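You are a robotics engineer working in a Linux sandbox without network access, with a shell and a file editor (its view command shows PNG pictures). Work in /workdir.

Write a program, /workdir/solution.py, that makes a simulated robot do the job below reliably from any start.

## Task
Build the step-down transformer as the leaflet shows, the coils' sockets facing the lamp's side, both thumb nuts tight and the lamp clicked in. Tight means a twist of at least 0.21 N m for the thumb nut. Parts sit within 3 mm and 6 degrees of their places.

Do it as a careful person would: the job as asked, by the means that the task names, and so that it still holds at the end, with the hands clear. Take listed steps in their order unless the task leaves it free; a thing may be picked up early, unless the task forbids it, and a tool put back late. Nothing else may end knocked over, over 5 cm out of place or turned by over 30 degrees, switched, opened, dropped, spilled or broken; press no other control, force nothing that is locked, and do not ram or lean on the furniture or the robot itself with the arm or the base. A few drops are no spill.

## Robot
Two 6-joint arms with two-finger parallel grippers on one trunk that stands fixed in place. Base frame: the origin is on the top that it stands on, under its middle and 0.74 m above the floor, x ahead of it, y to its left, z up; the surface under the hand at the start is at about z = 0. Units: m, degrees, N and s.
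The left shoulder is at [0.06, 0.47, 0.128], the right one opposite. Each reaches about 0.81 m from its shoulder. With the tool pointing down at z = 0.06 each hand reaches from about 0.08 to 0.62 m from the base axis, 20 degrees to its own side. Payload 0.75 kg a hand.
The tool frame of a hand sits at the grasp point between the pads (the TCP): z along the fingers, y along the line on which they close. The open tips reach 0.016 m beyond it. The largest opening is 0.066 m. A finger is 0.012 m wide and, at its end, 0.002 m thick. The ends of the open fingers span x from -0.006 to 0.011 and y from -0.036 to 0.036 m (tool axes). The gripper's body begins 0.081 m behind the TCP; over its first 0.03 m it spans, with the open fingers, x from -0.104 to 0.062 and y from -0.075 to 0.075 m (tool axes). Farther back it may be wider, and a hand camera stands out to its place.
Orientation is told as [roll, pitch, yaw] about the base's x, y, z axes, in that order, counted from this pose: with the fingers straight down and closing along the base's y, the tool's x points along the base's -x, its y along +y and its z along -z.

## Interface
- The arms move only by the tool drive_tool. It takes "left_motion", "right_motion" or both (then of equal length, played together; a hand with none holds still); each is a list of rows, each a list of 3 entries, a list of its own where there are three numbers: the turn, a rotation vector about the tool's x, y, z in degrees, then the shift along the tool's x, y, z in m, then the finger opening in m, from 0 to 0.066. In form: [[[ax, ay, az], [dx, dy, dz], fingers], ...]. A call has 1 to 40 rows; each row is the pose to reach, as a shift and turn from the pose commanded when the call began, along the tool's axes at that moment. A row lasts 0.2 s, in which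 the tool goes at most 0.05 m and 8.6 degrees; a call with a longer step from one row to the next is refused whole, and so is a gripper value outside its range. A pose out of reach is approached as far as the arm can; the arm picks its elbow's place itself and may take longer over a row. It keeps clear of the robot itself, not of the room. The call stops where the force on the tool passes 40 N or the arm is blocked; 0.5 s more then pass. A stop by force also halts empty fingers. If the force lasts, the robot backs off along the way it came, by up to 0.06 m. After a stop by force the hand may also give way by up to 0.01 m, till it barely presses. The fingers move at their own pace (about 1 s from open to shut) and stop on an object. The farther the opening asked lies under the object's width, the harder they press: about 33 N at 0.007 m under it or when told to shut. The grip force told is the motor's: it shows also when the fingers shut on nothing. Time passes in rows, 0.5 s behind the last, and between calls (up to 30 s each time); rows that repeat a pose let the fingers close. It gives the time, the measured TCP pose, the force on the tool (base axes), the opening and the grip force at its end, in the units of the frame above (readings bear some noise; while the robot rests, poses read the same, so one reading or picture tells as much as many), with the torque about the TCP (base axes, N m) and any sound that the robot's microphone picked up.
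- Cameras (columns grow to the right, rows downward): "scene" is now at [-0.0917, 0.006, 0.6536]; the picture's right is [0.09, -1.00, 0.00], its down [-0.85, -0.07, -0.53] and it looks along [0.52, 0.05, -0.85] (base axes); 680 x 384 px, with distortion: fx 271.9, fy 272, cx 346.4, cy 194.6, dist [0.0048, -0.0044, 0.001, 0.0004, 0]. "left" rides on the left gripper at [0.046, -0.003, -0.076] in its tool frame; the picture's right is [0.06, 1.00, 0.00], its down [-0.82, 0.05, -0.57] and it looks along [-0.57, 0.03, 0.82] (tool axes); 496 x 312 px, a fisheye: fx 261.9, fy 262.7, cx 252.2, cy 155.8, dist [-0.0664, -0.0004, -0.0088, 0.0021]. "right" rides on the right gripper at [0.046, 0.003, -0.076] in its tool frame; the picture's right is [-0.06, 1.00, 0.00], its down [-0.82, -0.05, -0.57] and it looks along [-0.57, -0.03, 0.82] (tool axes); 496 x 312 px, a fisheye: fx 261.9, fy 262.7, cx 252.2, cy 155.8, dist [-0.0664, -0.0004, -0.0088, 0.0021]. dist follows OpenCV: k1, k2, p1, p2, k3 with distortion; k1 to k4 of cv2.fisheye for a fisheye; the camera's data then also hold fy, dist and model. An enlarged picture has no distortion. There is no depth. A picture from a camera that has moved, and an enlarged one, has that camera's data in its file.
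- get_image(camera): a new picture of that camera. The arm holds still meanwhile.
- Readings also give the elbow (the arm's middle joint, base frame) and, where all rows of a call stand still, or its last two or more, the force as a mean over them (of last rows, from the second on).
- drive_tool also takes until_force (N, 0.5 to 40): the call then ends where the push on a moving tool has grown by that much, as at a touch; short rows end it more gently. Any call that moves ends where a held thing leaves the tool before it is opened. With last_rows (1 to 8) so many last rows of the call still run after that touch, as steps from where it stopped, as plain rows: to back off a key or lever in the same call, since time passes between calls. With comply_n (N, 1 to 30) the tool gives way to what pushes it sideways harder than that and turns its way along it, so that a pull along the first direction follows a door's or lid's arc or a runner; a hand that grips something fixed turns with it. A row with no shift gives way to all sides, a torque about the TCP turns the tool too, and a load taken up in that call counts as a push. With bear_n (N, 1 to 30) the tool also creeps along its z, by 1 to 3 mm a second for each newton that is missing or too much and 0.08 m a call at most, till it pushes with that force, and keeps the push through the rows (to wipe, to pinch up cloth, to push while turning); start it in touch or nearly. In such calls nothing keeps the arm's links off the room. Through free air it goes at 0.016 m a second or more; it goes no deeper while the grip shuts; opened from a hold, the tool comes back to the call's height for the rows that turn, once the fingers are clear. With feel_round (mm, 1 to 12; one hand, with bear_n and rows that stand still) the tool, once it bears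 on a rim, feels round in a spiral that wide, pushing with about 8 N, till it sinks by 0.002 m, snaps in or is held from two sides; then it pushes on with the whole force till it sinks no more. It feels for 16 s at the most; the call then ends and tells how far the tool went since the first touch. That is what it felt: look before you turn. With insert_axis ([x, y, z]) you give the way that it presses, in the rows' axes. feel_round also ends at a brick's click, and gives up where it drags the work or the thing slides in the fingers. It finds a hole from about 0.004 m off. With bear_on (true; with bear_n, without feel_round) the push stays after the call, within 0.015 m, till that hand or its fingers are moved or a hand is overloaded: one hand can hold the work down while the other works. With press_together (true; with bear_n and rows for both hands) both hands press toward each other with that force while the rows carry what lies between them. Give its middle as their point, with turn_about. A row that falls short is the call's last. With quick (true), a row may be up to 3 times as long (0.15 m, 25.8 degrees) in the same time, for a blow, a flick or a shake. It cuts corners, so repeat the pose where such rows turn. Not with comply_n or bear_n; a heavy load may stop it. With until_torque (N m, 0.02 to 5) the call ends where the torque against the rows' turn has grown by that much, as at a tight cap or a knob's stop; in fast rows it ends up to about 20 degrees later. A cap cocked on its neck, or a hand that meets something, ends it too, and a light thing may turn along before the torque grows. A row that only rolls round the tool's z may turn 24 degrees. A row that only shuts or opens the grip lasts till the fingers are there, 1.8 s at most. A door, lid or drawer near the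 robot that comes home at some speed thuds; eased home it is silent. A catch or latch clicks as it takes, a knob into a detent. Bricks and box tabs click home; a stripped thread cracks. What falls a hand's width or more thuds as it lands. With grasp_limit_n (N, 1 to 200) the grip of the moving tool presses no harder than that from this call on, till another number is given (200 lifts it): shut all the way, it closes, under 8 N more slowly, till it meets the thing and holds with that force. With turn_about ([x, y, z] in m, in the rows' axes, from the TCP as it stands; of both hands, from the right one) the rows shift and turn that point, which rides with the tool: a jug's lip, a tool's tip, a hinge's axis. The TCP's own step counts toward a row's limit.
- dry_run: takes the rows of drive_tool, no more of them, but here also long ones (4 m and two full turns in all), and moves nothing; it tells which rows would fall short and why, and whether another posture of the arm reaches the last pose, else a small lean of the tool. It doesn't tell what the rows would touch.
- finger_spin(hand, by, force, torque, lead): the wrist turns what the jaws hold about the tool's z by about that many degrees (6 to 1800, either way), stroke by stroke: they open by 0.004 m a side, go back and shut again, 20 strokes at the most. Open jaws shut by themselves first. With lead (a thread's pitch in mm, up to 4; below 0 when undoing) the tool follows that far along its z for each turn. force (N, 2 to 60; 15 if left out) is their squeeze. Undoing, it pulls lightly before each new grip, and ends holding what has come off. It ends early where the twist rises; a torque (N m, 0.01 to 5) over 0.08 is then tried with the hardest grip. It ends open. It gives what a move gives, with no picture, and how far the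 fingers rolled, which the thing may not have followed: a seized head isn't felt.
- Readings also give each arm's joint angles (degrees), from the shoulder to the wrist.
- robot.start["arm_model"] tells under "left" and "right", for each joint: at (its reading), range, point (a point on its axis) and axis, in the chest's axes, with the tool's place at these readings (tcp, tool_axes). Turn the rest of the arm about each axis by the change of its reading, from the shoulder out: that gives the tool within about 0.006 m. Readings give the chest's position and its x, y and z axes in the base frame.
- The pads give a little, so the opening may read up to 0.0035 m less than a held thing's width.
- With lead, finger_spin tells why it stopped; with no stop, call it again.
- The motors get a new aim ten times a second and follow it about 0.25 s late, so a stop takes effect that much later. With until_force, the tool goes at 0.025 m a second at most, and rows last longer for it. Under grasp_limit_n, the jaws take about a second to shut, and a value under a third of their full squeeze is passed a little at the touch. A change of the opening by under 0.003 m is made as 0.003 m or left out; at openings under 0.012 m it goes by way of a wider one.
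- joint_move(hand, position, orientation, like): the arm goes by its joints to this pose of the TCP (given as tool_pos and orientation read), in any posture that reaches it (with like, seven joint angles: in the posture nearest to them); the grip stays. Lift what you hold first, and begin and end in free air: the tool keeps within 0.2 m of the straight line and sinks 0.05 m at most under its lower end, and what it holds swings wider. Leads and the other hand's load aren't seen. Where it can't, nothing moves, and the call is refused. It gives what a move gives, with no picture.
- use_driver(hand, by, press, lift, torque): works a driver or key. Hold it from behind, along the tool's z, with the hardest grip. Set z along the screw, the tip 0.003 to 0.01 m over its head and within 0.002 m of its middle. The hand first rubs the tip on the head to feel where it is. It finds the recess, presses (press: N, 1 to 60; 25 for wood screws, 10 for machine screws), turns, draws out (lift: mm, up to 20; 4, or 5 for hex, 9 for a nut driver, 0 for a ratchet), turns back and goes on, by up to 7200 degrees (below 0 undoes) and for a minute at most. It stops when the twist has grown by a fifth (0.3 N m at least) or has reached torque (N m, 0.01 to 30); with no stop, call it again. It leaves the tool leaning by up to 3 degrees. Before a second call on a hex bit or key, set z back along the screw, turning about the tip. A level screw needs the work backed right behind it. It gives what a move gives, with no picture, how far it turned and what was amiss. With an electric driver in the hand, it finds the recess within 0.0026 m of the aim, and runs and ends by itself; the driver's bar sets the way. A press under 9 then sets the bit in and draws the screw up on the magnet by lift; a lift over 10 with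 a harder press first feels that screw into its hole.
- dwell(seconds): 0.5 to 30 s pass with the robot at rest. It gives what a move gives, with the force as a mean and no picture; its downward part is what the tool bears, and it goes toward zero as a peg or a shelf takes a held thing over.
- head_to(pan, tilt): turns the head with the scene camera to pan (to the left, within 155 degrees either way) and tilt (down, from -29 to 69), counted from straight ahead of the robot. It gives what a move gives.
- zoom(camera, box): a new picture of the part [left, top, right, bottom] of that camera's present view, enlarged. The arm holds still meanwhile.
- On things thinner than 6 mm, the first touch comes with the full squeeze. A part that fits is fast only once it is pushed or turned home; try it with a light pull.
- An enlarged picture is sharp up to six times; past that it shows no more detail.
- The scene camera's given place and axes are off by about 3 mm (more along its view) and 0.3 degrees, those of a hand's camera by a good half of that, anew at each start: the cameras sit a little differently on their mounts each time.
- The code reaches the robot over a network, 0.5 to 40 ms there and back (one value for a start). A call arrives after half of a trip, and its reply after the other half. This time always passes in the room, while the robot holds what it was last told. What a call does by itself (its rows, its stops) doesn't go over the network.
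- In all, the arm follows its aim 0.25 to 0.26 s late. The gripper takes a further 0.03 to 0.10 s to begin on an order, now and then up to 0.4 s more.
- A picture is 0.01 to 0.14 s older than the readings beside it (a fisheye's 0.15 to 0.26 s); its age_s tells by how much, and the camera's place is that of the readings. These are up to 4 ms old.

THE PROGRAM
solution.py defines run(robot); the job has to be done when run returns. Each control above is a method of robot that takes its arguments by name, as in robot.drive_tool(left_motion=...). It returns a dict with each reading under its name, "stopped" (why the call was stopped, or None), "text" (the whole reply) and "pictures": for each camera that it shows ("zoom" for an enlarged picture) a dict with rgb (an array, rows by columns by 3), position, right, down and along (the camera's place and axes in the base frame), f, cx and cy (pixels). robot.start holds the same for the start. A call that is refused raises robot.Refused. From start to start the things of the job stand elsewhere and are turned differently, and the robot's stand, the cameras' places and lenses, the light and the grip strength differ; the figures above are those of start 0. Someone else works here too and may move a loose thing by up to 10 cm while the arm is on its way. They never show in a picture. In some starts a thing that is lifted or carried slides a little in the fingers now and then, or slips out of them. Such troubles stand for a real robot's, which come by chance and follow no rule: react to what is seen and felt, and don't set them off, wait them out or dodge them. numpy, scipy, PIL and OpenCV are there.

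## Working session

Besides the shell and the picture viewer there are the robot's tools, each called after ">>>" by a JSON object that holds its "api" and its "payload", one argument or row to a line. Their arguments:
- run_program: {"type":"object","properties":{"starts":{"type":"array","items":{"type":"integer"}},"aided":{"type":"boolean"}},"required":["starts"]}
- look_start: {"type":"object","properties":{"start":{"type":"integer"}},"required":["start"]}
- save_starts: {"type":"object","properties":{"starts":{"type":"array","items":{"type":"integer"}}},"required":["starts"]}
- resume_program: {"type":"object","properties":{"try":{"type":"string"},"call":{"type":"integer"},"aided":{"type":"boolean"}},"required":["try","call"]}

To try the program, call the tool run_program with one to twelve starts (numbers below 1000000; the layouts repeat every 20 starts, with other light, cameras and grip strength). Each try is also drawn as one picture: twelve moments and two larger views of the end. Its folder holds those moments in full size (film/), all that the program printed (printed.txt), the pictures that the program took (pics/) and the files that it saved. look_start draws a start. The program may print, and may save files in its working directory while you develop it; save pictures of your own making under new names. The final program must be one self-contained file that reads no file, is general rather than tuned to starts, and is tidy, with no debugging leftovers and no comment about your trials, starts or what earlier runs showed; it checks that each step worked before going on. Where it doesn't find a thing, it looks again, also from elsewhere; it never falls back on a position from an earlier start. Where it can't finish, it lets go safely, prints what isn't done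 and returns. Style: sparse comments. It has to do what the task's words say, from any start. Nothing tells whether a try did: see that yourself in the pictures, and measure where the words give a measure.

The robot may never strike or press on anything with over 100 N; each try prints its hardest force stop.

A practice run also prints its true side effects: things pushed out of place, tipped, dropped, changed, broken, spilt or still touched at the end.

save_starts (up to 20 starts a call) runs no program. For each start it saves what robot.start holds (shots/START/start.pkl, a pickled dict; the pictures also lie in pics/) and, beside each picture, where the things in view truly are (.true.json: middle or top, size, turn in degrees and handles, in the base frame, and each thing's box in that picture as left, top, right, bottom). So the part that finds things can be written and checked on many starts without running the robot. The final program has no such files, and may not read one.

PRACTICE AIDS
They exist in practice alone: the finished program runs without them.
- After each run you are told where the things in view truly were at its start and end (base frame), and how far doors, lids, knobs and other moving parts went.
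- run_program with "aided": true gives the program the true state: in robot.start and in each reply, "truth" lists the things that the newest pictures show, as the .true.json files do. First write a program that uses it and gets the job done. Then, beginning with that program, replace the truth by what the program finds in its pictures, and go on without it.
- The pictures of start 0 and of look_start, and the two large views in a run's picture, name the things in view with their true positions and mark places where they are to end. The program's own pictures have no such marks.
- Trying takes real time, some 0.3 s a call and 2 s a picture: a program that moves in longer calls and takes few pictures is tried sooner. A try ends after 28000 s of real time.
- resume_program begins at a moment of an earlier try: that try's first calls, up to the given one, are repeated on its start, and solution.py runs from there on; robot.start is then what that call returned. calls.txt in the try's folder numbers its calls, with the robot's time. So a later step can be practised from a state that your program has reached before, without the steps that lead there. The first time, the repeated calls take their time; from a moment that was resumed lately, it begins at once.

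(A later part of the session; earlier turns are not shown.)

```bash
cd /workdir && cat src/e_arm.py src/f_things.py
```

```text
# ---------------------------------------------------------------- driving an arm

OPEN = 0.066
PARKED = np.array([0, -30, 107, 0, 103, 0]) * DEG
# How far off the joints' zeros, the shoulder's place and the camera's seat may be.
ARM_ERRORS = np.r_[np.array([0.6, 0.6, 0.6, 2.5, 2.5, 4]) * DEG, np.array([8, 5, 2, 1.5, 1.5, 3]) * MM, [0.25 * DEG] * 3]
FINGERS, PIECES = {1: finger_shape(), -1: mirrored(finger_shape())}, link_shapes()


class Trouble(Exception):
    """A step did not go as it should."""


class Link:
    """The robot's controls, and its newest readings."""

    def __init__(self, robot):
        self.robot, self.now = robot, dict(robot.start)

    def __call__(self, control, **args):
        try:
            reply = getattr(self.robot, control)(**args)
        except self.robot.Refused as refusal:
            raise Trouble(f'{control} was refused: {refusal}')
        self.now.update(reply)
        return reply


class Arm:
    """An arm whose joints read a little off, sag and stick. Its poses are the true ones, as far as they are known."""

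    def __init__(self, link, side):
        self.link, self.side = link, side
        self.sign = 1 if side == 'left' else -1
        self.shoulder = np.array([0.06, 0.47 * self.sign, 0.128])
        self.senses = np.array([-self.sign, 1, 1, -self.sign, 1, -self.sign])
        self.errors, self.sightings = np.zeros(15), []
        self.aim, self.aim_known, self.slack, self.gap = self.told(), False, np.zeros(6), OPEN
        self.part = self.grip = None
        self.mount = inv(self.told()) @ View(link.now['pictures'][side]).T

    def read(self, what):
        return self.link.now[f'{self.side}_{what}']

    def told(self):
        R = Rotation.from_euler('xyz', self.read('orientation'), degrees=True).as_matrix()
        return pose(R @ DOWN, self.read('tool_pos'))

    def joints(self):
        rounded = np.delete(self.read('joint angles'), 2) * DEG * self.senses
        exact = joints_for(self.shoulder, self.told())
        return exact if (np.abs(exact - rounded) < 2 * DEG).all() else rounded

    def frames(self, q, errors=None):
        errors = self.errors if errors is None else errors
        return chain(self.shoulder + errors[6:9], q + errors[:6])

    def tool(self, q=None):
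        return self.frames(self.joints() if q is None else q)[-1]

    def camera(self, q, errors=None):
        errors = self.errors if errors is None else errors
        return self.frames(q, errors)[-1] @ self.mount @ twist(errors[9:])

    def fingers(self, tool, gap):
        return [(FINGERS[i], tool @ shift(y=i * gap / 2)) for i in SIGNS]

    def body(self, q=None, gap=None):
        """The arm's (shape, pose), the fingers first."""
        frames = self.frames(self.joints() if q is None else q)
        gap = self.read('finger_gap') if gap is None else gap
        return self.fingers(frames[-1], gap) + [(shape, frames[i]) for i, shape in PIECES.items()]

    def solve(self, T):
        """The joint readings at which the tool is truly at T; NaN where it can't be."""
        q = joints_for(self.shoulder + self.errors[6:9], T) - self.errors[:6]
        return np.where(((q > LOWEST) & (q < HIGHEST)).all(-1, keepdims=True), q, np.nan)

    def learn(self, eye, cov):
        """Takes in where the camera was seen to be, and reckons the arm's errors anew."""
        def misses(x):
            gaps = [white @ offset_of(inv(seen) @ self.camera(q, x * ARM_ERRORS)) for q, seen, white in self.sightings]
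            return np.concatenate(gaps + [x])

        white = np.linalg.inv(np.linalg.cholesky(cov + np.diag([0.4 * MM] * 3 + [0.1 * DEG] * 3) ** 2))
        self.sightings.append((self.joints(), eye, white))
        self.errors = least_squares(misses, self.errors / ARM_ERRORS, loss='soft_l1', f_scale=2).x * ARM_ERRORS

    def lead(self, q):
        """How far the command has to be ahead of each joint: against gravity, and either way against friction."""
        frames = chain(self.shoulder, q)
        elbow, wrist, tcp = ((frames[i][:3, 3] - self.shoulder) @ frames[0][:3, 0] for i in (2, 4, 6))
        sag = np.array([0, -0.57 - 3 * elbow, -0.52, 0, -1.6 * (tcp - wrist), 0])
        play = np.array([0.22, 0.4 + 1.3 * abs(elbow), 0.45, 0.15, 0.13, 0.3])
        return sag * DEG, play * DEG

    def send(self, commands, **options):
        """Plays commanded joint angles as rows."""
        poses = [self.aim]
        for command in commands:
            last = poses[-1]
            way = gap_to(last, chain(self.shoulder, command)[-1])
            n = int(max(norm(way[:3]) / 0.045, norm(way[3:]) / (8 * DEG))) + 1
            poses += [nudge(last, way * (i + 1) / n) for i in range(n)]
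        for i in range(1, len(poses), 20):
            steps = [inv(self.aim) @ T for T in poses[i:i + 20]]
            rows = [[(rotvec(T) / DEG).tolist(), T[:3, 3].tolist(), float(self.gap)] for T in steps]
            reply = self.link('drive_tool', **{f'{self.side}_motion': rows}, **options)
            self.aim = poses[i:i + 20][-1]
            if reply['stopped'] or 'out of reach' in reply['text']:
                self.aim, self.aim_known = self.told(), False
                raise Trouble(f"the {self.side} arm was stopped: {reply['stopped'] or 'out of reach'}")

    def follow(self, path, step=0.03, rest=1, free=True, **options):
        """Goes through the joint waypoints, no faster than 'step' a row. In free air it learns how the arm trails."""
        path = [self.joints()] + list(path)
        Q = np.vstack([np.linspace(a, b, int(np.abs(b - a).max() / DEG) + 1, endpoint=False) for a, b in zip(path, path[1:])] + path[-1:])
        tools = [chain(self.shoulder, q)[-1] for q in Q]
        moves = np.array([gap_to(a, b) for a, b in zip(tools, tools[1:])])
        rows = np.maximum(np.linalg.norm(moves[:, :3], axis=1) / step, np.linalg.norm(moves[:, 3:], axis=1) / min(step * 5, 6 * DEG))
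        rows = np.r_[0, np.cumsum(rows + 1e-6)]
        Q = np.column_stack([np.interp(np.linspace(0, rows[-1], int(rows[-1]) + 2), rows, joint) for joint in Q.T])
        commands, way, reached = [], np.zeros(6), Q[0]
        for q in Q[1:]:
            moving = np.abs(q - reached) > 0.1 * DEG
            way, reached = np.where(moving, np.sign(q - reached), way), np.where(moving, q, reached)
            sag, play = self.lead(q)
            commands.append(q + sag + self.slack + way * play)
        self.send(commands + commands[-1:] * rest, **options)
        if free:
            self.trail(commands[-1], way, 0.5)

    def trail(self, command, way, gain):
        sag, play = self.lead(self.joints())
        lag = command - self.joints() - sag
        self.slack = np.where(way != 0, self.slack + gain * (lag - way * play - self.slack),
                              np.clip(self.slack, lag - play, lag + play))

    def jump(self, q):
        """Goes to q by an absolute command, after which the commanded pose is known again."""
        T = chain(self.shoulder, q + self.lead(q)[0] + self.slack)[-1]
        angles = Rotation.from_matrix(T[:3, :3] @ DOWN).as_euler('xyz', degrees=True)
        like = np.insert(q * self.senses / DEG, 2, 0)
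        self.link('joint_move', hand=self.side, position=T[:3, 3].tolist(), orientation=angles.tolist(), like=like.tolist())
        self.aim, self.aim_known = T, True

    def line(self, T, start=None):
        """Joint waypoints on the straight way to the tool pose T."""
        start = self.tool() if start is None else start
        way = gap_to(start, T)
        n = int(max(norm(way[:3]) / 0.008, norm(way[3:]) / (3 * DEG))) + 1
        path = self.solve(np.array([nudge(start, way * (i + 1) / n) for i in range(n)]))
        if np.isnan(path).any():
            raise Trouble(f'the {self.side} arm does not reach that far')
        return list(path)

    def settle(self, T, within=0.8 * MM, angle=0.5 * DEG, tries=6):
        """Corrects the command joint by joint till the tool rests at T. Tells whether it does."""
        goal = self.line(T)[-1]
        sag, play = self.lead(goal)
        for left in range(tries, -1, -1):
            miss = gap_to(self.tool(), T)
            note('settle', miss / U)  #D
            if norm(miss[:2]) < within and abs(miss[2]) < 1.6 * within and norm(miss[3:]) < angle:
                return True
            if left:
                behind = goal - self.joints()
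                way = np.sign(behind) * (np.abs(behind) > np.array([0.04, 0.05, 0.06, 0.12, 0.12, 0.15]) * DEG)
                command = goal + sag + self.slack + way * play
                self.send([command])
                self.trail(command, way, 0.7)
        return False

    def set_gap(self, gap):
        self.gap = gap
        self.link('drive_tool', **{f'{self.side}_motion': [[[0, 0, 0], [0, 0, 0], float(gap)]]})


# ---------------------------------------------------------------- the things of the job

TIP = 0.016
UP, ON_FACE, ON_END, OVER = np.eye(4), turn(X, 90 * DEG), turn(Y, 90 * DEG), turn(X, 180 * DEG)


class Thing:
    """A shape, the ways in which it can rest on the table, and what is known of its pose.

    The usual rest comes first; each has the yaw after which its outline repeats."""

    def __init__(self, shape, paint, rests):
        self.shape, self.name, self.paint = shape, shape.name, paint
        self.rests = [(self.resting(R), span * DEG) for R, span in rests]
        self.T, self.built, self.fallen = None, False, False

    def resting(self, R, at=(0, 0)):
        """The pose with this turn in which the thing's middle lies over 'at' on the table."""
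        centre = R[:3, :3] @ self.shape.centre
        return pose(R[:3, :3], (at[0] - centre[0], at[1] - centre[1], -(self.shape.corners @ R[2, :3]).min()))

    def middle(self, T=None):
        return apply(self.T if T is None else T, self.shape.centre)


class Grasp:
    """The tool's pose on a part, the width between the pads, and the way back that frees the fingers."""

    def __init__(self, shape, point, closing, approach, depth, width, cost):
        R = np.column_stack([np.cross(closing, approach), closing, approach])
        self.T, self.point, self.width, self.cost = pose(R, point + (depth - TIP) * approach), point, width, cost
        if approach[2] < -0.55:
            lowest = apply(self.T, FINGERS[1].corners)[:, 2].min()
            self.T = self.T @ shift(z=min(0.0, (lowest - 0.0015) / -approach[2]))
        P = apply(inv(self.T), shape.skin)
        self.back = max(0.03, TIP + 0.012 - P[np.abs(P[:, 0]) < 0.014, 2].min())
        hand = [(FINGERS[i], self.T @ shift(y=i * (width / 2 + 0.003))) for i in SIGNS] + [(PIECES[6], self.T)]
        self.fits = room(hand, [(shape, UP)], 0.002) > 0.001


class Part(Thing):
    """A thing to be built in. 'turns' leave it the same, and it slides 'depth' mm down into its place.

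    A hold is (point, closing axis, how far the tips pass the point, width, cost), in mm."""

    def __init__(self, shape, paint, rests, turns, depth, weight, holds):
        super().__init__(shape, paint, rests)
        self.turns, self.depth, self.weight, self.holds = np.array(turns), depth * MM, weight, holds

    @cached_property
    def grasps(self):
        found = [Grasp(self.shape, np.array(point) * MM, i * axis, rot(axis * a * DEG) @ -Z, depth * MM, width * MM, cost)
                 for point, axis, depth, width, cost in self.holds for i in SIGNS for a in range(0, 360, 15)]
        return [g for g in found if g.fits]


def the_things():
    half, round_about = [UP, turn(Z, np.pi)], [turn(Z, a * DEG) for a in range(0, 360, 15)]
    coil_rests = [(UP, 90), (ON_END, 180)]
    coil_holds = [((0, 0, z), axis, 8, 50, cost + more) for z, cost in ((36, 0), (20, 0.4)) for axis, more in ((Y, 0), (X, 0.6))]
    core_holds = [((i * 35, 0, 62), X, 12, 20, 0) for i in SIGNS] + [((0, 0, 17), Y, 4, 20, 1.5)]
    things = [Thing(foot_shape(), 'teal', [(UP, 360)]), Thing(leaflet_shape(), 'pale', [(UP, 360)]),
              Thing(coil_shape('green'), 'green', coil_rests)]
    things += [Part(coil_shape(colour), colour, coil_rests, [UP], 56, 2, coil_holds) for colour in ('red', 'blue')]
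    things += [Part(lamp_shape(), 'yellow', [(ON_END, 360), (UP, 0)], round_about, 11, 0.3, [((0, 0, 22), Y, 5, 27, 0)]),
               Part(clamp_shape(), 'alloy', [(UP, 180), (ON_FACE, 180)], half, 20, 1.3,
                    [((x, 0, 5), Y, 4, 24, 0) for x in (0, -30, 30)]),
               Part(core_shape(), 'steel', [(UP, 180), (ON_FACE, 360), (ON_END, 360), (OVER, 180)], half, 12, 6, core_holds),
               Part(bar_shape('yoke', 45, 10, 20, 'steel'), 'steel', [(UP, 180)], half, 0, 2.8,
                    [((x, 0, 11), Y, 7, 20, 0) for x in (0, -15, 15)])]
    things += [Part(nut_shape(f'{n} thumb nut'), 'black', [(UP, 0), (OVER, 0), (ON_END, 360)], round_about, 10, 0.2,
                    [((0, 0, 11.5), Y, 6.5, 29.3, 0)]) for n in ('first', 'second')]
    return {thing.name: thing for thing in things}
```

```bash
cd /workdir && cat src/g_eyes.py
```

```text
# ---------------------------------------------------------------- looking

ON_TABLE = np.array([0.01, 0.01, 1e-5, 1e-5, 1e-5, 0.2])
SCENE_ERROR = np.array([3 * MM, 3 * MM, 6 * MM, 0.3 * DEG, 0.3 * DEG, 0.3 * DEG])
ARM_DOUBT = np.array([1.5 * MM] * 3 + [0.3 * DEG] * 3)
NEAR_TABLE = np.array([8 * MM, 8 * MM, 2 * MM, 0.7 * DEG, 0.7 * DEG, 8 * DEG])
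IN_GRIP = np.array([3 * MM, 1.2 * MM, 3 * MM, 1.5 * DEG, 5 * DEG, 1.5 * DEG])
COIL_TURNS = [shift(z=0.025) @ turn(Z, a * 90 * DEG) @ R @ shift(z=-0.025) for R in (UP, OVER) for a in range(4)]
COIL_NUMBER = np.array([(x, y, 50.1) for x in range(-8, 9, 2) for y in (-21, -19, -17, -15)]) * MM
COIL_LABEL = np.array([(x, -25.3, z) for x in range(-12, 13, 3) for z in (29, 33, 37, 41)]) * MM


class World:
    """What the robot knows of the table, and its ways to find out."""

    def __init__(self, robot):
        self.link = Link(robot)
        self.arms = [Arm(self.link, side) for side in ('left', 'right')]
        self.lenses = dict(robot.start['pictures'])
        self.things, self.trunk = the_things(), trunk_shapes()
        self.foot = self.things['foot']
        self.scene_error, self.tables = np.zeros(6), {}

    def placed(self, but=()):
        """The (shape, pose) of the trunk and of all things that stand somewhere."""
        held = [arm.part for arm in self.arms]
        return self.trunk + [(t.shape, t.T) for t in self.things.values()
                             if t.T is not None and t not in but and t not in held]

    def assembly(self):
        return [(t.shape, t.T) for t in self.things.values() if t is self.foot or t.built]

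    def hiders(self, but=()):
        found = self.placed(but)
        for arm in self.arms:
            found += arm.body()
            if arm.part and arm.part not in but:
                found.append((arm.part.shape, arm.tool() @ arm.grip))
        return found

    def on_table(self, P, margin=0.0):
        if self.foot.T is None:
            return (np.abs(P[..., 0] - 0.28) < 0.3) & (np.abs(P[..., 1]) < 0.4)
        return (np.abs(apply(inv(self.foot.T), P)[..., :2]) < (0.63 - margin, 0.395 - margin)).all(-1)

    def turn_head(self, pan, tilt):
        self.link('head_to', pan=pan, tilt=tilt)
        self.link('dwell', seconds=0.5)
        self.lenses['scene'] = self.link('get_image', camera='scene')['pictures']['scene']

    def look(self, arm=None, points=None, margin=0.0):
        """An enlarged view of these points, or of everything, by the arm's camera or else the head's."""
        camera = arm.side if arm else 'scene'
        lens = self.lenses[camera]
        size = np.array(lens['rgb'].shape[1::-1])
        eye = arm.camera(arm.joints()) if arm else View(lens).T @ twist(self.scene_error)
        low, high = np.zeros(2), size
        if points is not None:
            C = apply(inv(eye), np.reshape(points, (-1, 3)))
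            out = np.maximum(np.linalg.norm(C[:, :2], axis=1, keepdims=True), 1e-6)
            angle = np.minimum(np.arctan2(out, C[:, 2:]), 1.2)
            bent = angle * (1 + lens['dist'][0] * angle ** 2) if arm else np.tan(angle)
            uv = (lens['cx'], lens['cy']) + lens['f'] * bent * C[:, :2] / out
            spare = lens['f'] * margin / np.linalg.norm(C, axis=1, keepdims=True)
            low, high = np.clip((uv - spare).min(0), 0, size), np.clip((uv + spare).max(0), 0, size)
            half = np.maximum((high - low) / 2, 42 if arm else 33)
            middle = np.clip((low + high) / 2, half, size - half)
            low, high = middle - half, middle + half
        if arm:
            low, high = np.maximum(low, (60, 0)), np.minimum(high, size - (60, 0))
            low = np.minimum(low, high - 84)
        view = View(self.link('zoom', camera=camera, box=np.r_[low, high].astype(float).tolist())['pictures']['zoom'])
        view.eye = eye if arm else view.T @ twist(self.scene_error)
        view.hiders = self.hiders()
        view.table = self.tables[camera] = self.table_colour(view, self.tables.get(camera))
        return view

    def table_colour(self, view, before):
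        grid = np.dstack(np.meshgrid(np.arange(view.w), np.arange(view.h)))[::4, ::4]
        bare = self.on_table(view.ground(grid)) & (cv2.dilate(view.cover(view.hiders), np.ones((15, 15)))[::4, ::4] == 0)
        tones = view.tones[::4, ::4][bare]
        if before is not None:
            tones = tones[(np.abs(tones - before) < (0.8, 0.1, 0.1)).all(1)]
        if len(tones) < 200:
            return before
        return np.r_[np.percentile(tones[:, 0], 60), np.median(tones[:, 1:], axis=0)].astype(np.float32)

    def seeds(self, view, thing):
        """Places where the picture has unexplained pixels of the thing's colour, the likeliest first."""
        known = view.cover([h for h in view.hiders if h[0] is not thing.shape])
        height = min(thing.middle(thing.rests[0][0])[2], 0.03)
        P = view.ground(np.dstack(np.meshgrid(np.arange(view.w), np.arange(view.h))), height)
        scale = view.f / np.nan_to_num(np.linalg.norm(P - view.eye[:3, 3], axis=2), nan=9)
        spare = 2 * int(np.median(scale) * 0.004 + 1) + 1
        ink = view.ink(thing.paint) * self.on_table(P) * (cv2.dilate(known, np.ones((spare, spare))) == 0)
        mask = cv2.morphologyEx((ink > 0.5).astype(np.uint8), cv2.MORPH_CLOSE, np.ones((3, 3)))
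        count, labels = cv2.connectedComponents(cv2.morphologyEx(mask, cv2.MORPH_OPEN, np.ones((2, 2))))
        sizes = np.sort(np.ptp(thing.shape.corners, axis=0))
        usual = {'yellow': 0.25, 'teal': 0.9}.get(thing.paint, 1.1) * sizes[2] * (sizes[0] + sizes[1]) / 2
        found = []
        for i in range(1, count):
            mine = labels == i
            area = (scale[mine] ** -2.0).sum()
            if area > 0.06 * usual:
                found.append((abs(np.log(area / usual)), P[mine].mean(0)))
        return [p for _, p in sorted(found, key=lambda f: f[0])]

    def slid(self, view, thing, T, reach, blur):
        """The score and the pose after shifting T over the table to where it suits the picture best."""
        middle = thing.middle(T)
        pixels = reach * view.f / norm(middle - view.eye[:3, 3])
        score, uv, by = slide(view, view.eye, [(thing.shape, T)], view.hiders, 8 * np.ceil(pixels / 8), blur)
        step = view.ground(uv + by, middle[2]) - view.ground(uv, middle[2])
        return (score, shift(*step) @ T) if np.isfinite(step).all() else (0.0, T)

    def fitted(self, views, thing, T, sigma=ON_TABLE):
        """The pose near T that suits the views best, and how well edges and colours then agree."""
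        def moved(x):
            return shift(*middle) @ twist(x) @ shift(*-middle) @ T

        middle = thing.middle(T)
        fit = Fit(lambda x: [(v, v.eye, [(thing.shape, moved(x))], v.hiders) for v in views], sigma, reaches=(5, 3, 2.5))
        edges, points = fit.quality()
        paint = max(paint_match(v, thing.shape, moved(fit.x), v.hiders) for v in views)
        return edges * points / (points + 4) * min(1.0, paint / 0.7), moved(fit.x)

    def match(self, view, thing, at, yaws=None, reach=0.03):
        """The best resting pose of the thing near 'at', and its score."""
        pixel = norm(at - view.eye[:3, 3]) / view.f
        others, best = self.placed([thing]), (0.0, None)
        step = min(9 * pixel / thing.shape.radius, 20 * DEG)
        for k, (rest, span) in enumerate(thing.rests):
            if k and best[0] > 0.62 and not thing.fallen:
                break
            tried = np.linspace(0, span, int(span / step) + 1, endpoint=False) if yaws is None else yaws
            rough = [self.slid(view, thing, flat(at[0], at[1], yaw) @ rest, reach, 6) for yaw in tried]
            for _, T in sorted(rough, key=lambda r: -r[0])[:3]:
                middle = thing.middle(T)
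                turned = [shift(*middle) @ turn(Z, a * step) @ shift(*-middle) @ T for a in (-0.4, 0, 0.4)]
                T = max((self.slid(view, thing, S, 8 * pixel, 2) for S in turned), key=lambda r: r[0])[1]
                score, T = self.fitted([view], thing, self.faced([view], thing, T))
                score -= 0.04 * (k > 0) if not thing.fallen else 0
                if score > best[0] and room([(thing.shape, T)], others) > -0.008:
                    best = score, T
        return best

    def faced(self, views, thing, T):
        """Of a coil's poses with the same outline, the one that has its white number and label where white shows."""
        def whiteness(S):
            total = 0.0
            for view, P in itertools.product(views, (COIL_NUMBER, COIL_LABEL)):
                P = P[unhidden(P, apply(inv(S), view.eye[:3, 3]), thing.shape, S, view.hiders)]
                uv = view.pixel(apply(S, P))
                if view.inside(uv).any():
                    least = np.log(view.sample(uv[view.inside(uv)], view.rgb).min(-1) + 12.0) - view.table[0]
                    total += (np.clip(least + 0.55, -0.1, 0.4) if P[0, 2] > 0.05 else np.clip(least + 0.75, -0.1, 0.2)).sum()
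            return total

        if not thing.name.endswith('coil'):
            return T
        return max((T @ S for S in COIL_TURNS), key=lambda S: whiteness(S) + 0.3 * (S[2, 2] > 0.9))

    def search(self, thing, wide, arm=None, near=None):
        """Looks closely at each likely place in the wide view. Tells whether the thing was found."""
        seeds = self.seeds(wide, thing)[:6]
        if near is not None:
            seeds.sort(key=lambda p: norm(p - near) > 0.14)
        best, reach = (0.0, None), 0.015 + 0.35 * thing.shape.radius
        for seed in seeds:
            view = self.look(arm, seed, thing.shape.radius + reach)
            best = max(best, self.match(view, thing, seed, reach=reach), key=lambda b: b[0])
            note('seed', thing.name, seed / MM, best[0])  #D
            if best[0] > 0.62:
                break
        if best[0] > 0.42:
            thing.T = best[1]
        return best[0] > 0.42

    def find_foot(self):
        """Finds the foot, and with it how the head's camera truly sits."""
        foot = self.foot
        for seed in self.seeds(self.look(), foot)[:3]:
            view = self.look(None, seed + 0.02 * Z, 0.12)
            score, T = self.match(view, foot, seed, np.arange(-102, -77, 3) * DEG, 0.035)
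            if score < 0.25:
                score, T = self.match(view, foot, seed, reach=0.035)
            if T is not None:
                view = self.look(None, apply(T, foot.shape.corners), 0.01)
                fit = Fit(lambda x: [(view, view.T @ twist(x[:6]), [(foot.shape, nudge(T, x[6:]))], view.hiders)],
                          np.r_[SCENE_ERROR, ON_TABLE], np.r_[self.scene_error, np.zeros(6)], (5, 4, 3, 2.5))
                note('foot', score, fit.quality(), fit.x / U12)  #D
                if fit.quality()[0] > 0.55:
                    self.scene_error, foot.T = fit.x[:6], nudge(T, fit.x[6:])
                    return True
        return False

    def find_leaflet(self, wide):
        leaflet = self.things['leaflet']
        guesses = [self.foot.T @ flat(x, y, yaw * DEG) for x in (-0.12, 0, 0.12) for y in (0.14, 0.24) for yaw in (-5, -2.5, 0, 2.5, 5)]
        T = max((self.slid(wide, leaflet, S, 0.07, 2) for S in guesses), key=lambda r: r[0])[1]
        close = self.look(None, apply(T, [(-0.21, 0, 0), (0.21, 0, 0), (0, 0.07, 0.12)]), 0.03)
        turned = [self.slid(close, leaflet, T @ turn(Z, yaw * DEG), 0.02, 2) for yaw in np.arange(-3, 3.1, 0.75)]
        score, leaflet.T = self.fitted([close], leaflet, max(turned, key=lambda r: r[0])[1])
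        note('leaflet', score)  #D

    def sight_foot(self, arm):
        """Tells from a view of the foot where the arm's camera truly is."""
        things = self.assembly()
        unsure = len(arm.sightings) < 2
        view = self.look(arm, apply(self.foot.T, self.foot.shape.corners), 0.04 if unsure else 0.015)
        q, best = arm.joints(), (-1.0, None)
        for roll in range(-10, 11, 2) if not arm.sightings else (-1.5, 0, 1.5):
            eye = arm.camera(q, arm.errors + np.eye(15)[5] * roll * DEG)
            score, uv, by = slide(view, eye, things, view.hiders, 64 if unsure else 40, 6, 0)
            a, b = (unit(np.r_[(p - view.c) / view.f, 1]) for p in (uv, uv + by))
            best = max(best, (score, eye @ pose(rot(np.cross(b, a)))), key=lambda r: r[0])
        eye, own = best[1], [(shape, inv(view.eye) @ T) for shape, T in arm.body()]

        def scene(x):
            return [(view, eye @ twist(x), things, self.placed() + [(s, eye @ twist(x) @ T) for s, T in own])]

        fit = Fit(scene, [0.01] * 3 + [3 * DEG] * 3, reaches=(10, 7, 5, 3, 2.5))
        edges, points = fit.quality()
        note('sight', arm.side, edges, points, gap_to(view.eye, eye @ twist(fit.x)) / U)  #D
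        snap('sight', view, things, eye @ twist(fit.x))  #D
        if edges > 0.6 and points > 120:
            arm.learn(eye @ twist(fit.x), fit.cov)

    def sight_part(self, arm, part):
        """How well the part shows to the hand's camera near where it was, and its pose there."""
        view = self.look(arm, apply(part.T, part.shape.corners), 0.015)
        middle = part.middle()
        turned = [shift(*middle) @ turn(Z, a * DEG) @ shift(*-middle) @ part.T for a in (-4, -2, 0, 2, 4)]
        T = max((self.slid(view, part, S, 0.01, 4) for S in turned), key=lambda r: r[0])[1]
        score, T = self.fitted([view], part, T, NEAR_TABLE)
        note('part', part.name, score, gap_to(part.T, T) / U, truth(part.name))  #D
        snap(part.name, view, [(part.shape, T)])  #D
        return score, T

    def sight_held(self, arm, at_foot):
        """Measures how the part sits in the fingers; at the foot, against the assembly and by both cameras."""
        part, tool = arm.part, arm.tool()
        corners = apply(tool @ arm.grip, part.shape.corners)
        marks = self.assembly() if at_foot else []
        views = [self.look(arm, corners, 0.035 if at_foot else 0.015)]
        if at_foot:
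            views.append(self.look(None, corners, 0.04))
        body = arm.body()
        others = [h for h in self.hiders([part]) if not any(np.array_equal(h[1], T) for _, T in body)]

        def fitted(grip):
            def scene(x):
                off = nudge(tool, x[6:12]) @ inv(tool)
                things = [(part.shape, off @ tool @ twist(x[:6]) @ grip)] + marks
                hiders = others + [(shape, off @ T) for shape, T in body]
                eyes = [off @ views[0].eye] + [v.eye @ twist(x[12:]) for v in views[1:]]
                return [(v, eye, things, hiders) for v, eye in zip(views, eyes)]

            fit = Fit(scene, np.r_[IN_GRIP, ARM_DOUBT, SCENE_ERROR / 15], reaches=(7, 5, 3, 2.5))
            for view, eye, things, hiders in scene(fit.x):  #D
                snap('held ' + part.name, view, things, eye, hiders)  #D
            note('held', part.name, np.array([fit.quality(n, v) for v in (0, 1) for n in (part.name, 'foot')]).ravel() * ([100, 1] * 4), 'grip', fit.x[:6] / U, 'arm', fit.x[6:12] / U, truth(part.name))  #D
            return fit.quality(part.name)[0], inv(tool) @ scene(fit.x)[0][2][0][1]

        def slipped(pitch, out):
            T = tool @ shift(z=out) @ turn(Y, pitch * DEG) @ arm.grip
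            view = views[0]
            score, _, by = slide(view, view.eye, [(part.shape, T)], view.hiders, 40, 4)
            distance = apply(inv(view.eye), part.middle(T))[2]
            return score, inv(tool) @ shift(*view.eye[:3, :2] @ by * distance / view.f) @ T

        score, grip = fitted(slipped(0, 0)[1])
        if score < 0.72:
            guesses = [slipped(pitch, out * MM) for pitch in range(-30, 31, 3) for out in (-4, 0, 4, 8)]
            for _, guess in sorted(guesses, key=lambda g: -g[0])[:3]:
                score, grip = max((score, grip), fitted(guess), key=lambda r: r[0])
        if score > 0.45:
            arm.grip = grip
        return score > 0.45
```

```bash
cd /workdir && cat src/h_plan.py src/i_work.py
```

```text
# ---------------------------------------------------------------- planning

HAND_CORNERS = PIECES[6].corners[PIECES[6].corners[:, 2] > -0.14]
RISE = 0.022


def around(world, arm, but=()):
    """All that the arm must keep off."""
    return world.placed(but) + [piece for other in world.arms if other is not arm for piece in other.body()]


def clearance(arm, q, gap, still, load=None, enough=0.03):
    """The room round the arm and its load (part, pose in the tool): to the things and itself, and to the table."""
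    frames = arm.frames(q)
    moving = arm.fingers(frames[-1], gap) + [(PIECES[i], frames[i]) for i in (6, 4, 3, 2)]
    if load:
        moving.append((load[0].shape, frames[-1] @ load[1]))
    P, least = apply(frames[-1], HAND_CORNERS), enough
    for a, b in ((frames[1][:3, 3], frames[2][:3, 3]), (frames[2][:3, 3], frames[4][:3, 3])):
        t = np.clip((P - a) @ (b - a) / norm(b - a) ** 2, 0, 1)
        own = np.linalg.norm(P - a - t[:, None] * (b - a), axis=1).min() - 0.04
        least = min(least, own * 5)
    height = min((shape.corners @ T[2, :3]).min() + T[2, 3] - 2 * shape.pad for shape, T in moving)
    return room(moving, still, least), height


def lifted(arm, q, height):
    """The joints with the tool that much higher, and drawn in as far as that takes."""
    T = arm.tool(q)
    inward = unit((arm.shoulder - T[:3, 3]) * (1, 1, 0))
    raised = arm.solve(np.array([shift(*(height * Z + d * inward)) @ T for d in np.arange(0, 0.2, 0.01)]))
    raised = raised[raised[:, 2] > 24 * DEG]
    return raised[0] if len(raised) else q


def route(world, arm, goal, gap, wanted=0.025):
    """Joint waypoints to the goal that keep clear of everything, as low as may be."""
    start, still = arm.joints(), around(world, arm)
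    load = (arm.part, arm.grip) if arm.part else None
    ends = [(arm.tool(q), min(clearance(arm, q, gap, still, load, wanted))) for q in (start, goal)]
    known = {}

    def shortfall(a, b, bearable):
        key = a.tobytes(), b.tobytes()
        if key not in known:
            n, worst = int(np.abs((b - a) * (1, 1, 0.8, 0.5, 0.5, 0.25)).max() / (1.2 * DEG)) + 1, 0.0
            for i in sorted(range(1, n + 1), key=lambda i: -(i & -i)):
                q = a + (b - a) * i / n
                tool = arm.tool(q)
                need = min([wanted] + [c - 0.002 + 0.2 * norm(gap_to(T, tool) * (1, 1, 1, 0.1, 0.1, 0.1)) for T, c in ends])
                worst = max(worst, (need - min(clearance(arm, q, gap, still, load, wanted))) / max(need, 0.008))
                if worst > bearable:
                    break
            known[key] = worst
        return known[key]

    def ways():
        heights = sorted(itertools.product((0, 0.03, 0.06, 0.1, 0.15, 0.2), repeat=2), key=sum)
        ups = [(lifted(arm, start, a), lifted(arm, goal, b)) for a, b in heights]
        yield from ([a, b] for a, b in ups)
        rng = np.random.default_rng(len(known))
        for _ in range(250):
            a, b = ups[rng.integers(len(ups))]
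            between = a + (b - a) * rng.uniform(0, 1, 6)
            between = lifted(arm, between, rng.uniform(0, 0.15)) + (PARKED - between) * rng.uniform(0, 0.7) * (0, 1, 1, 1, 1, 0)
            yield [a, np.clip(between, LOWEST + 5 * DEG, HIGHEST - 5 * DEG), b]

    best, least = None, 0.6
    for k, via in enumerate(ways()):
        path, worst = [start] + via + [goal], 0.0
        for a, b in zip(path, path[1:]):
            worst = max(worst, shortfall(a, b, least)) if worst < least else worst
        if worst < least:
            best, least = path[1:], worst
        if least < 0.05 or (least < 0.3 and k > 70):
            break
    note('route', k, least, ends[0][1] / MM, ends[1][1] / MM)  #D
    if best is None:
        raise Trouble(f'no free way for the {arm.side} arm')
    return best


class Site:
    """What it costs one arm to hold a part at one pose, for each of its turns and grasps. Room is checked on demand."""

    def __init__(self, arm, part, T, rise, still, allowed=None):
        self.arm, self.part, self.still = arm, part, still
        self.poses = T @ part.turns
        at = self.poses[:, None] @ np.array([g.T for g in part.grasps])
        back = at @ np.array([shift(z=-g.back) for g in part.grasps])
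        self.q = arm.solve(np.array([at, back, shift(z=rise) @ at]))
        tilt = np.arccos(np.clip(-at[..., 2, 2], -1, 1))
        self.cost = strain(self.q).max(0) + np.where(tilt < 80 * DEG, (tilt / (40 * DEG)) ** 2, np.inf)
        levers = np.array([np.cross(part.shape.centre - g.point, g.T[:3, 1]) for g in part.grasps])
        self.cost += (at[..., 2, 1] / 0.2) ** 2 + part.weight * np.abs(self.poses[:, 2, :3] @ levers.T) / 0.04
        self.cost += 0 if allowed is None else np.where(allowed, 0, np.inf)
        self.gap = np.zeros(self.cost.shape)

    def sure(self, g):
        """Whether the cheapest turn for this grasp had been checked; it is checked now if not."""
        s = self.cost[:, g].argmin()
        if self.gap[s, g]:
            return True
        grasp, (at, back, up), penalties = self.part.grasps[g], self.q[:, s, g], {}

        def least(gap, qs, load=None):
            worst = 0.012
            for q in qs:
                free, height = clearance(self.arm, q, gap, self.still, load, 0.012)
                worst = min(worst, free, 1.0 if height > 0.0005 else -1.0)
                if worst < 0.001:
                    break
            return worst

        for spare, cost in ((0.022, 0), (0.014, 0.15), (0.008, 0.6)):
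            gap = min(OPEN, grasp.width + spare)
            free = least(gap, [at, (at + back) / 2, back])
            penalties[gap] = cost + ((0.012 - free) / 0.008) ** 2 if free > 0.001 else np.inf
            if penalties[gap] < 0.2 or free < -0.008:
                break
        self.gap[s, g] = min(penalties, key=penalties.get)
        self.cost[s, g] += min(penalties.values())
        if np.isfinite(self.cost[s, g]) and least(grasp.width, [(at + up) / 2, up]) < 0.002:
            self.cost[s, g] = np.inf
        return False

    def choice(self, g):
        s = self.cost[:, g].argmin()
        return self.poses[s], self.gap[s, g]


class Move:
    """One arm takes a part from one site to another."""

    def __init__(self, start, end):
        self.start, self.end, self.arm, self.part = start, end, start.arm, start.part
        self.own = np.array([g.cost for g in self.part.grasps])

    def costs(self):
        return self.start.cost.min(0) + self.end.cost.min(0) + self.own

    def sure(self):
        self.g = int(self.costs().argmin())
        return self.start.sure(self.g) and self.end.sure(self.g)


def cheapest(plans):
    """Of plans (extra cost, moves), the cheapest whose moves all have room, with its cost; else None."""
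    def total(i):
        return plans[i][0] + sum(move.costs().min() for move in plans[i][1])

    heap = sorted((total(i), i) for i in range(len(plans)))
    while heap and np.isfinite(heap[0][0]):
        cost, i = heapq.heappop(heap)
        if total(i) == cost and all(move.sure() for move in plans[i][1]):
            return cost, plans[i][1]
        heapq.heappush(heap, (total(i), i))
    return None


def free_spots(world, part):
    """Places on the table with room round the part, each with a cost for being tight or out of the way."""
    still, foot = world.placed([part]), world.foot.T[:2, 3]
    P = np.array([(x, y, 0.012) for x in np.arange(0.08, 0.45, 0.03) for y in np.arange(-0.33, 0.34, 0.03)])
    free = np.min([shape.distance(apply(inv(T), P)) for shape, T in still], axis=0) - min(part.shape.radius, 0.07)
    cost = 20 * np.clip(0.045 - free, 0, 1) + np.linalg.norm(P[:, :2] - foot, axis=1) + 3 * np.clip(P[:, 0] - foot[0], 0, 1)
    order = [i for i in np.argsort(cost) if free[i] > 0.012 and world.on_table(P[i], 0.08)]
    return [(P[i, :2], cost[i]) for i in order[:70]]


def plan(world, part, goal, allowed=None, shunned=()):
    """The next move toward the goal, and whether it ends there. Where no hand can do it at once, it ends on the table."""
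    still = {arm: around(world, arm, [part]) for arm in world.arms}
    starts = {arm: Site(arm, part, part.T, RISE, still[arm], [(arm, g) not in shunned for g in part.grasps]) for arm in still}
    ends = {arm: Site(arm, part, goal, part.depth + RISE, still[arm], allowed) for arm in still}
    direct = cheapest([(0, [Move(starts[arm], ends[arm])]) for arm in still])
    if direct and direct[0] < 4:
        return direct[1][0], True, direct[0]
    plans, round_part = [], len(part.turns) > 2
    rests = [UP] + [R for R, _ in part.rests[:1] if R[2, 2] < 0.9]
    for (at, cost), rest in itertools.product(free_spots(world, part), rests):
        for yaw in range(0, 1 if round_part and rest is UP else 360 // min(len(part.turns), 2 - round_part), 30):
            T = part.resting(turn(Z, yaw * DEG) @ rest, at)
            if part.shape.radius < 0.07 or room([(part.shape, T)], world.placed([part])) > 0.015:
                stops = {arm: Site(arm, part, T, RISE, still[arm]) for arm in still}
                plans += [(2.5 + cost + 3 * (rest is UP and len(rests) > 1), [Move(starts[a], stops[a]), Move(stops[b], ends[b])])
                          for a in still for b in still]
    best = cheapest(plans)
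    if direct and (not best or direct[0] < best[0]):
        return direct[1][0], True, direct[0]
    if not best:
        raise Trouble(f'no hand can bring the {part.name} to its place')
    note('second', describe(best[1][1]))  #D
    return best[1][0], False, best[0]


# ---------------------------------------------------------------- handling

HOVER = 0.004


def travel(world, arm, q, wanted=0.025):
    if np.isnan(q).any():
        raise Trouble(f'the {arm.side} arm does not reach that far')
    arm.follow(route(world, arm, q, arm.read('finger_gap'), wanted), rest=2)


def park(world, arm):
    if np.abs(arm.joints() - PARKED).max() > 5 * DEG:
        travel(world, arm, PARKED)
    if not arm.aim_known:
        arm.jump(PARKED)


def lookouts(world, arm, target, distances):
    """Joint poses with ample room from which the hand's camera faces the target."""
    still, found = around(world, arm), []
    for yaw, a, b, distance in itertools.product(range(0, 360, 20), (-20, 0, 20), (-20, 0, 20), distances):
        T = pose(rot(Z * yaw * DEG) @ rot((a * DEG, b * DEG, 0)) @ DOWN)
        eye = T @ arm.mount
        T = shift(*(target - distance * eye[:3, 2] - eye[:3, 3])) @ T
        q = arm.solve(T)
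        if strain(q) < 0.3 and T[2, 3] > 0.12 and min(clearance(arm, q, OPEN, still, None, 0.045)) > 0.04:
            found.append(q)
    return found


def calibrate(world, arm):
    """Looks at the foot from postures as unlike as can be, to learn how the arm's readings are off."""
    options = np.array(lookouts(world, arm, world.foot.middle() - 0.025 * Z, (0.24, 0.29)))
    weights = np.array([2, 1, 1, 1.5, 1.5, 0.6])
    chosen = [options[np.linalg.norm((options - options.mean(0)) * weights, axis=1).argmin()]]
    while len(chosen) < 10:
        chosen.append(options[np.min([np.linalg.norm((options - q) * weights, axis=1) for q in chosen], axis=0).argmax()])
    for q in chosen[:1] + sorted(chosen[1:6], key=lambda q: q[5]) + chosen[6:]:
        if len(arm.sightings) < 6:
            travel(world, arm, q, 0.025 if arm.sightings else 0.04)
            world.sight_foot(arm)
    note('errors', arm.side, arm.errors[:6] / DEG, arm.errors[6:12] / MM, arm.errors[12:] / DEG)  #D
    if len(arm.sightings) < 4:
        raise Trouble(f'the {arm.side} hand\'s camera does not make out the foot')


def pick(world, move):
    arm, part, grasp = move.arm, move.part, move.part.grasps[move.g]
    part.T, gap = move.start.choice(move.g)
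    travel(world, arm, arm.solve(part.T @ grasp.T @ shift(z=-grasp.back)))
    arm.set_gap(gap)
    score, T = world.sight_part(arm, part)
    if score < 0.45:
        raise Trouble(f'the {part.name} is not where it was')
    arm.follow(arm.line(T @ grasp.T @ shift(z=-0.005)), 0.012)
    arm.settle(T @ grasp.T, 1.2 * MM, 1.0 * DEG, 3)
    arm.set_gap(0.0)
    width = arm.read('finger_gap')
    note('closed', width / MM, arm.read('finger_force'), gap_to(T @ grasp.T, arm.tool()) / U)  #D
    if not -0.005 < width - grasp.width < 0.003:
        raise Trouble(f'the fingers did not get the {part.name}')
    held = inv(T) @ arm.tool()
    along = offset_of(inv(grasp.T) @ held) * (1, 0, 1, 0, 1, 0)
    arm.part, arm.grip = part, inv(grasp.T @ twist(along))
    arm.follow(arm.line(shift(z=RISE) @ arm.tool()), 0.008, rest=2)
    note('lifted', arm.slack / DEG, arm.read('wrist_force'))  #D
    world.sight_held(arm, False)


def let_go(world, arm, grasp, gap):
    part = arm.part
    part.T = arm.tool() @ arm.grip
    arm.set_gap(gap)
    arm.part, arm.slack = None, np.zeros(6)
    arm.follow(arm.line(arm.tool() @ shift(z=-grasp.back)), 0.01, rest=2)


def put_down(world, move):
    arm, (goal, gap) = move.arm, move.end.choice(move.g)
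    travel(world, arm, arm.solve(shift(z=RISE) @ goal @ inv(arm.grip)))
    world.sight_held(arm, False)
    arm.follow(arm.line(shift(z=HOVER) @ goal @ inv(arm.grip)), 0.008)
    arm.settle(shift(z=HOVER) @ goal @ inv(arm.grip), 2 * MM, 1.0 * DEG, 2)
    arm.follow(arm.line(shift(z=-0.002) @ goal @ inv(arm.grip)), 0.004, free=False)
    let_go(world, arm, move.part.grasps[move.g], gap)
    move.part.T = goal


def insert(world, move):
    arm, part, (goal, gap) = move.arm, move.part, move.end.choice(move.g)

    def tool_at(height):
        return shift(z=height) @ goal @ inv(arm.grip)

    def miss():
        return gap_to(goal, arm.tool() @ arm.grip)

    travel(world, arm, arm.solve(tool_at(part.depth + RISE)))
    world.sight_held(arm, True)
    for attempt in range(4):
        arm.follow(arm.line(tool_at(part.depth + HOVER + 0.003)), 0.008)
        arm.settle(tool_at(part.depth + HOVER), 1.2 * MM, 0.7 * DEG, 3)
        world.sight_held(arm, True)
        arm.settle(tool_at(part.depth + HOVER), 0.6 * MM, 0.4 * DEG)
        arm.follow(arm.line(tool_at(max(part.depth - 0.008, -0.003))), 0.003, free=False)
        note('entered', miss() / U, arm.read('wrist_force'))  #D
        if miss()[2] < part.depth - 0.003 or miss()[2] < 0.0015:
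            break
    arm.follow(arm.line(tool_at(-0.004)), 0.005, free=False)
    note('seated', miss() / U, arm.read('wrist_force'))  #D
```

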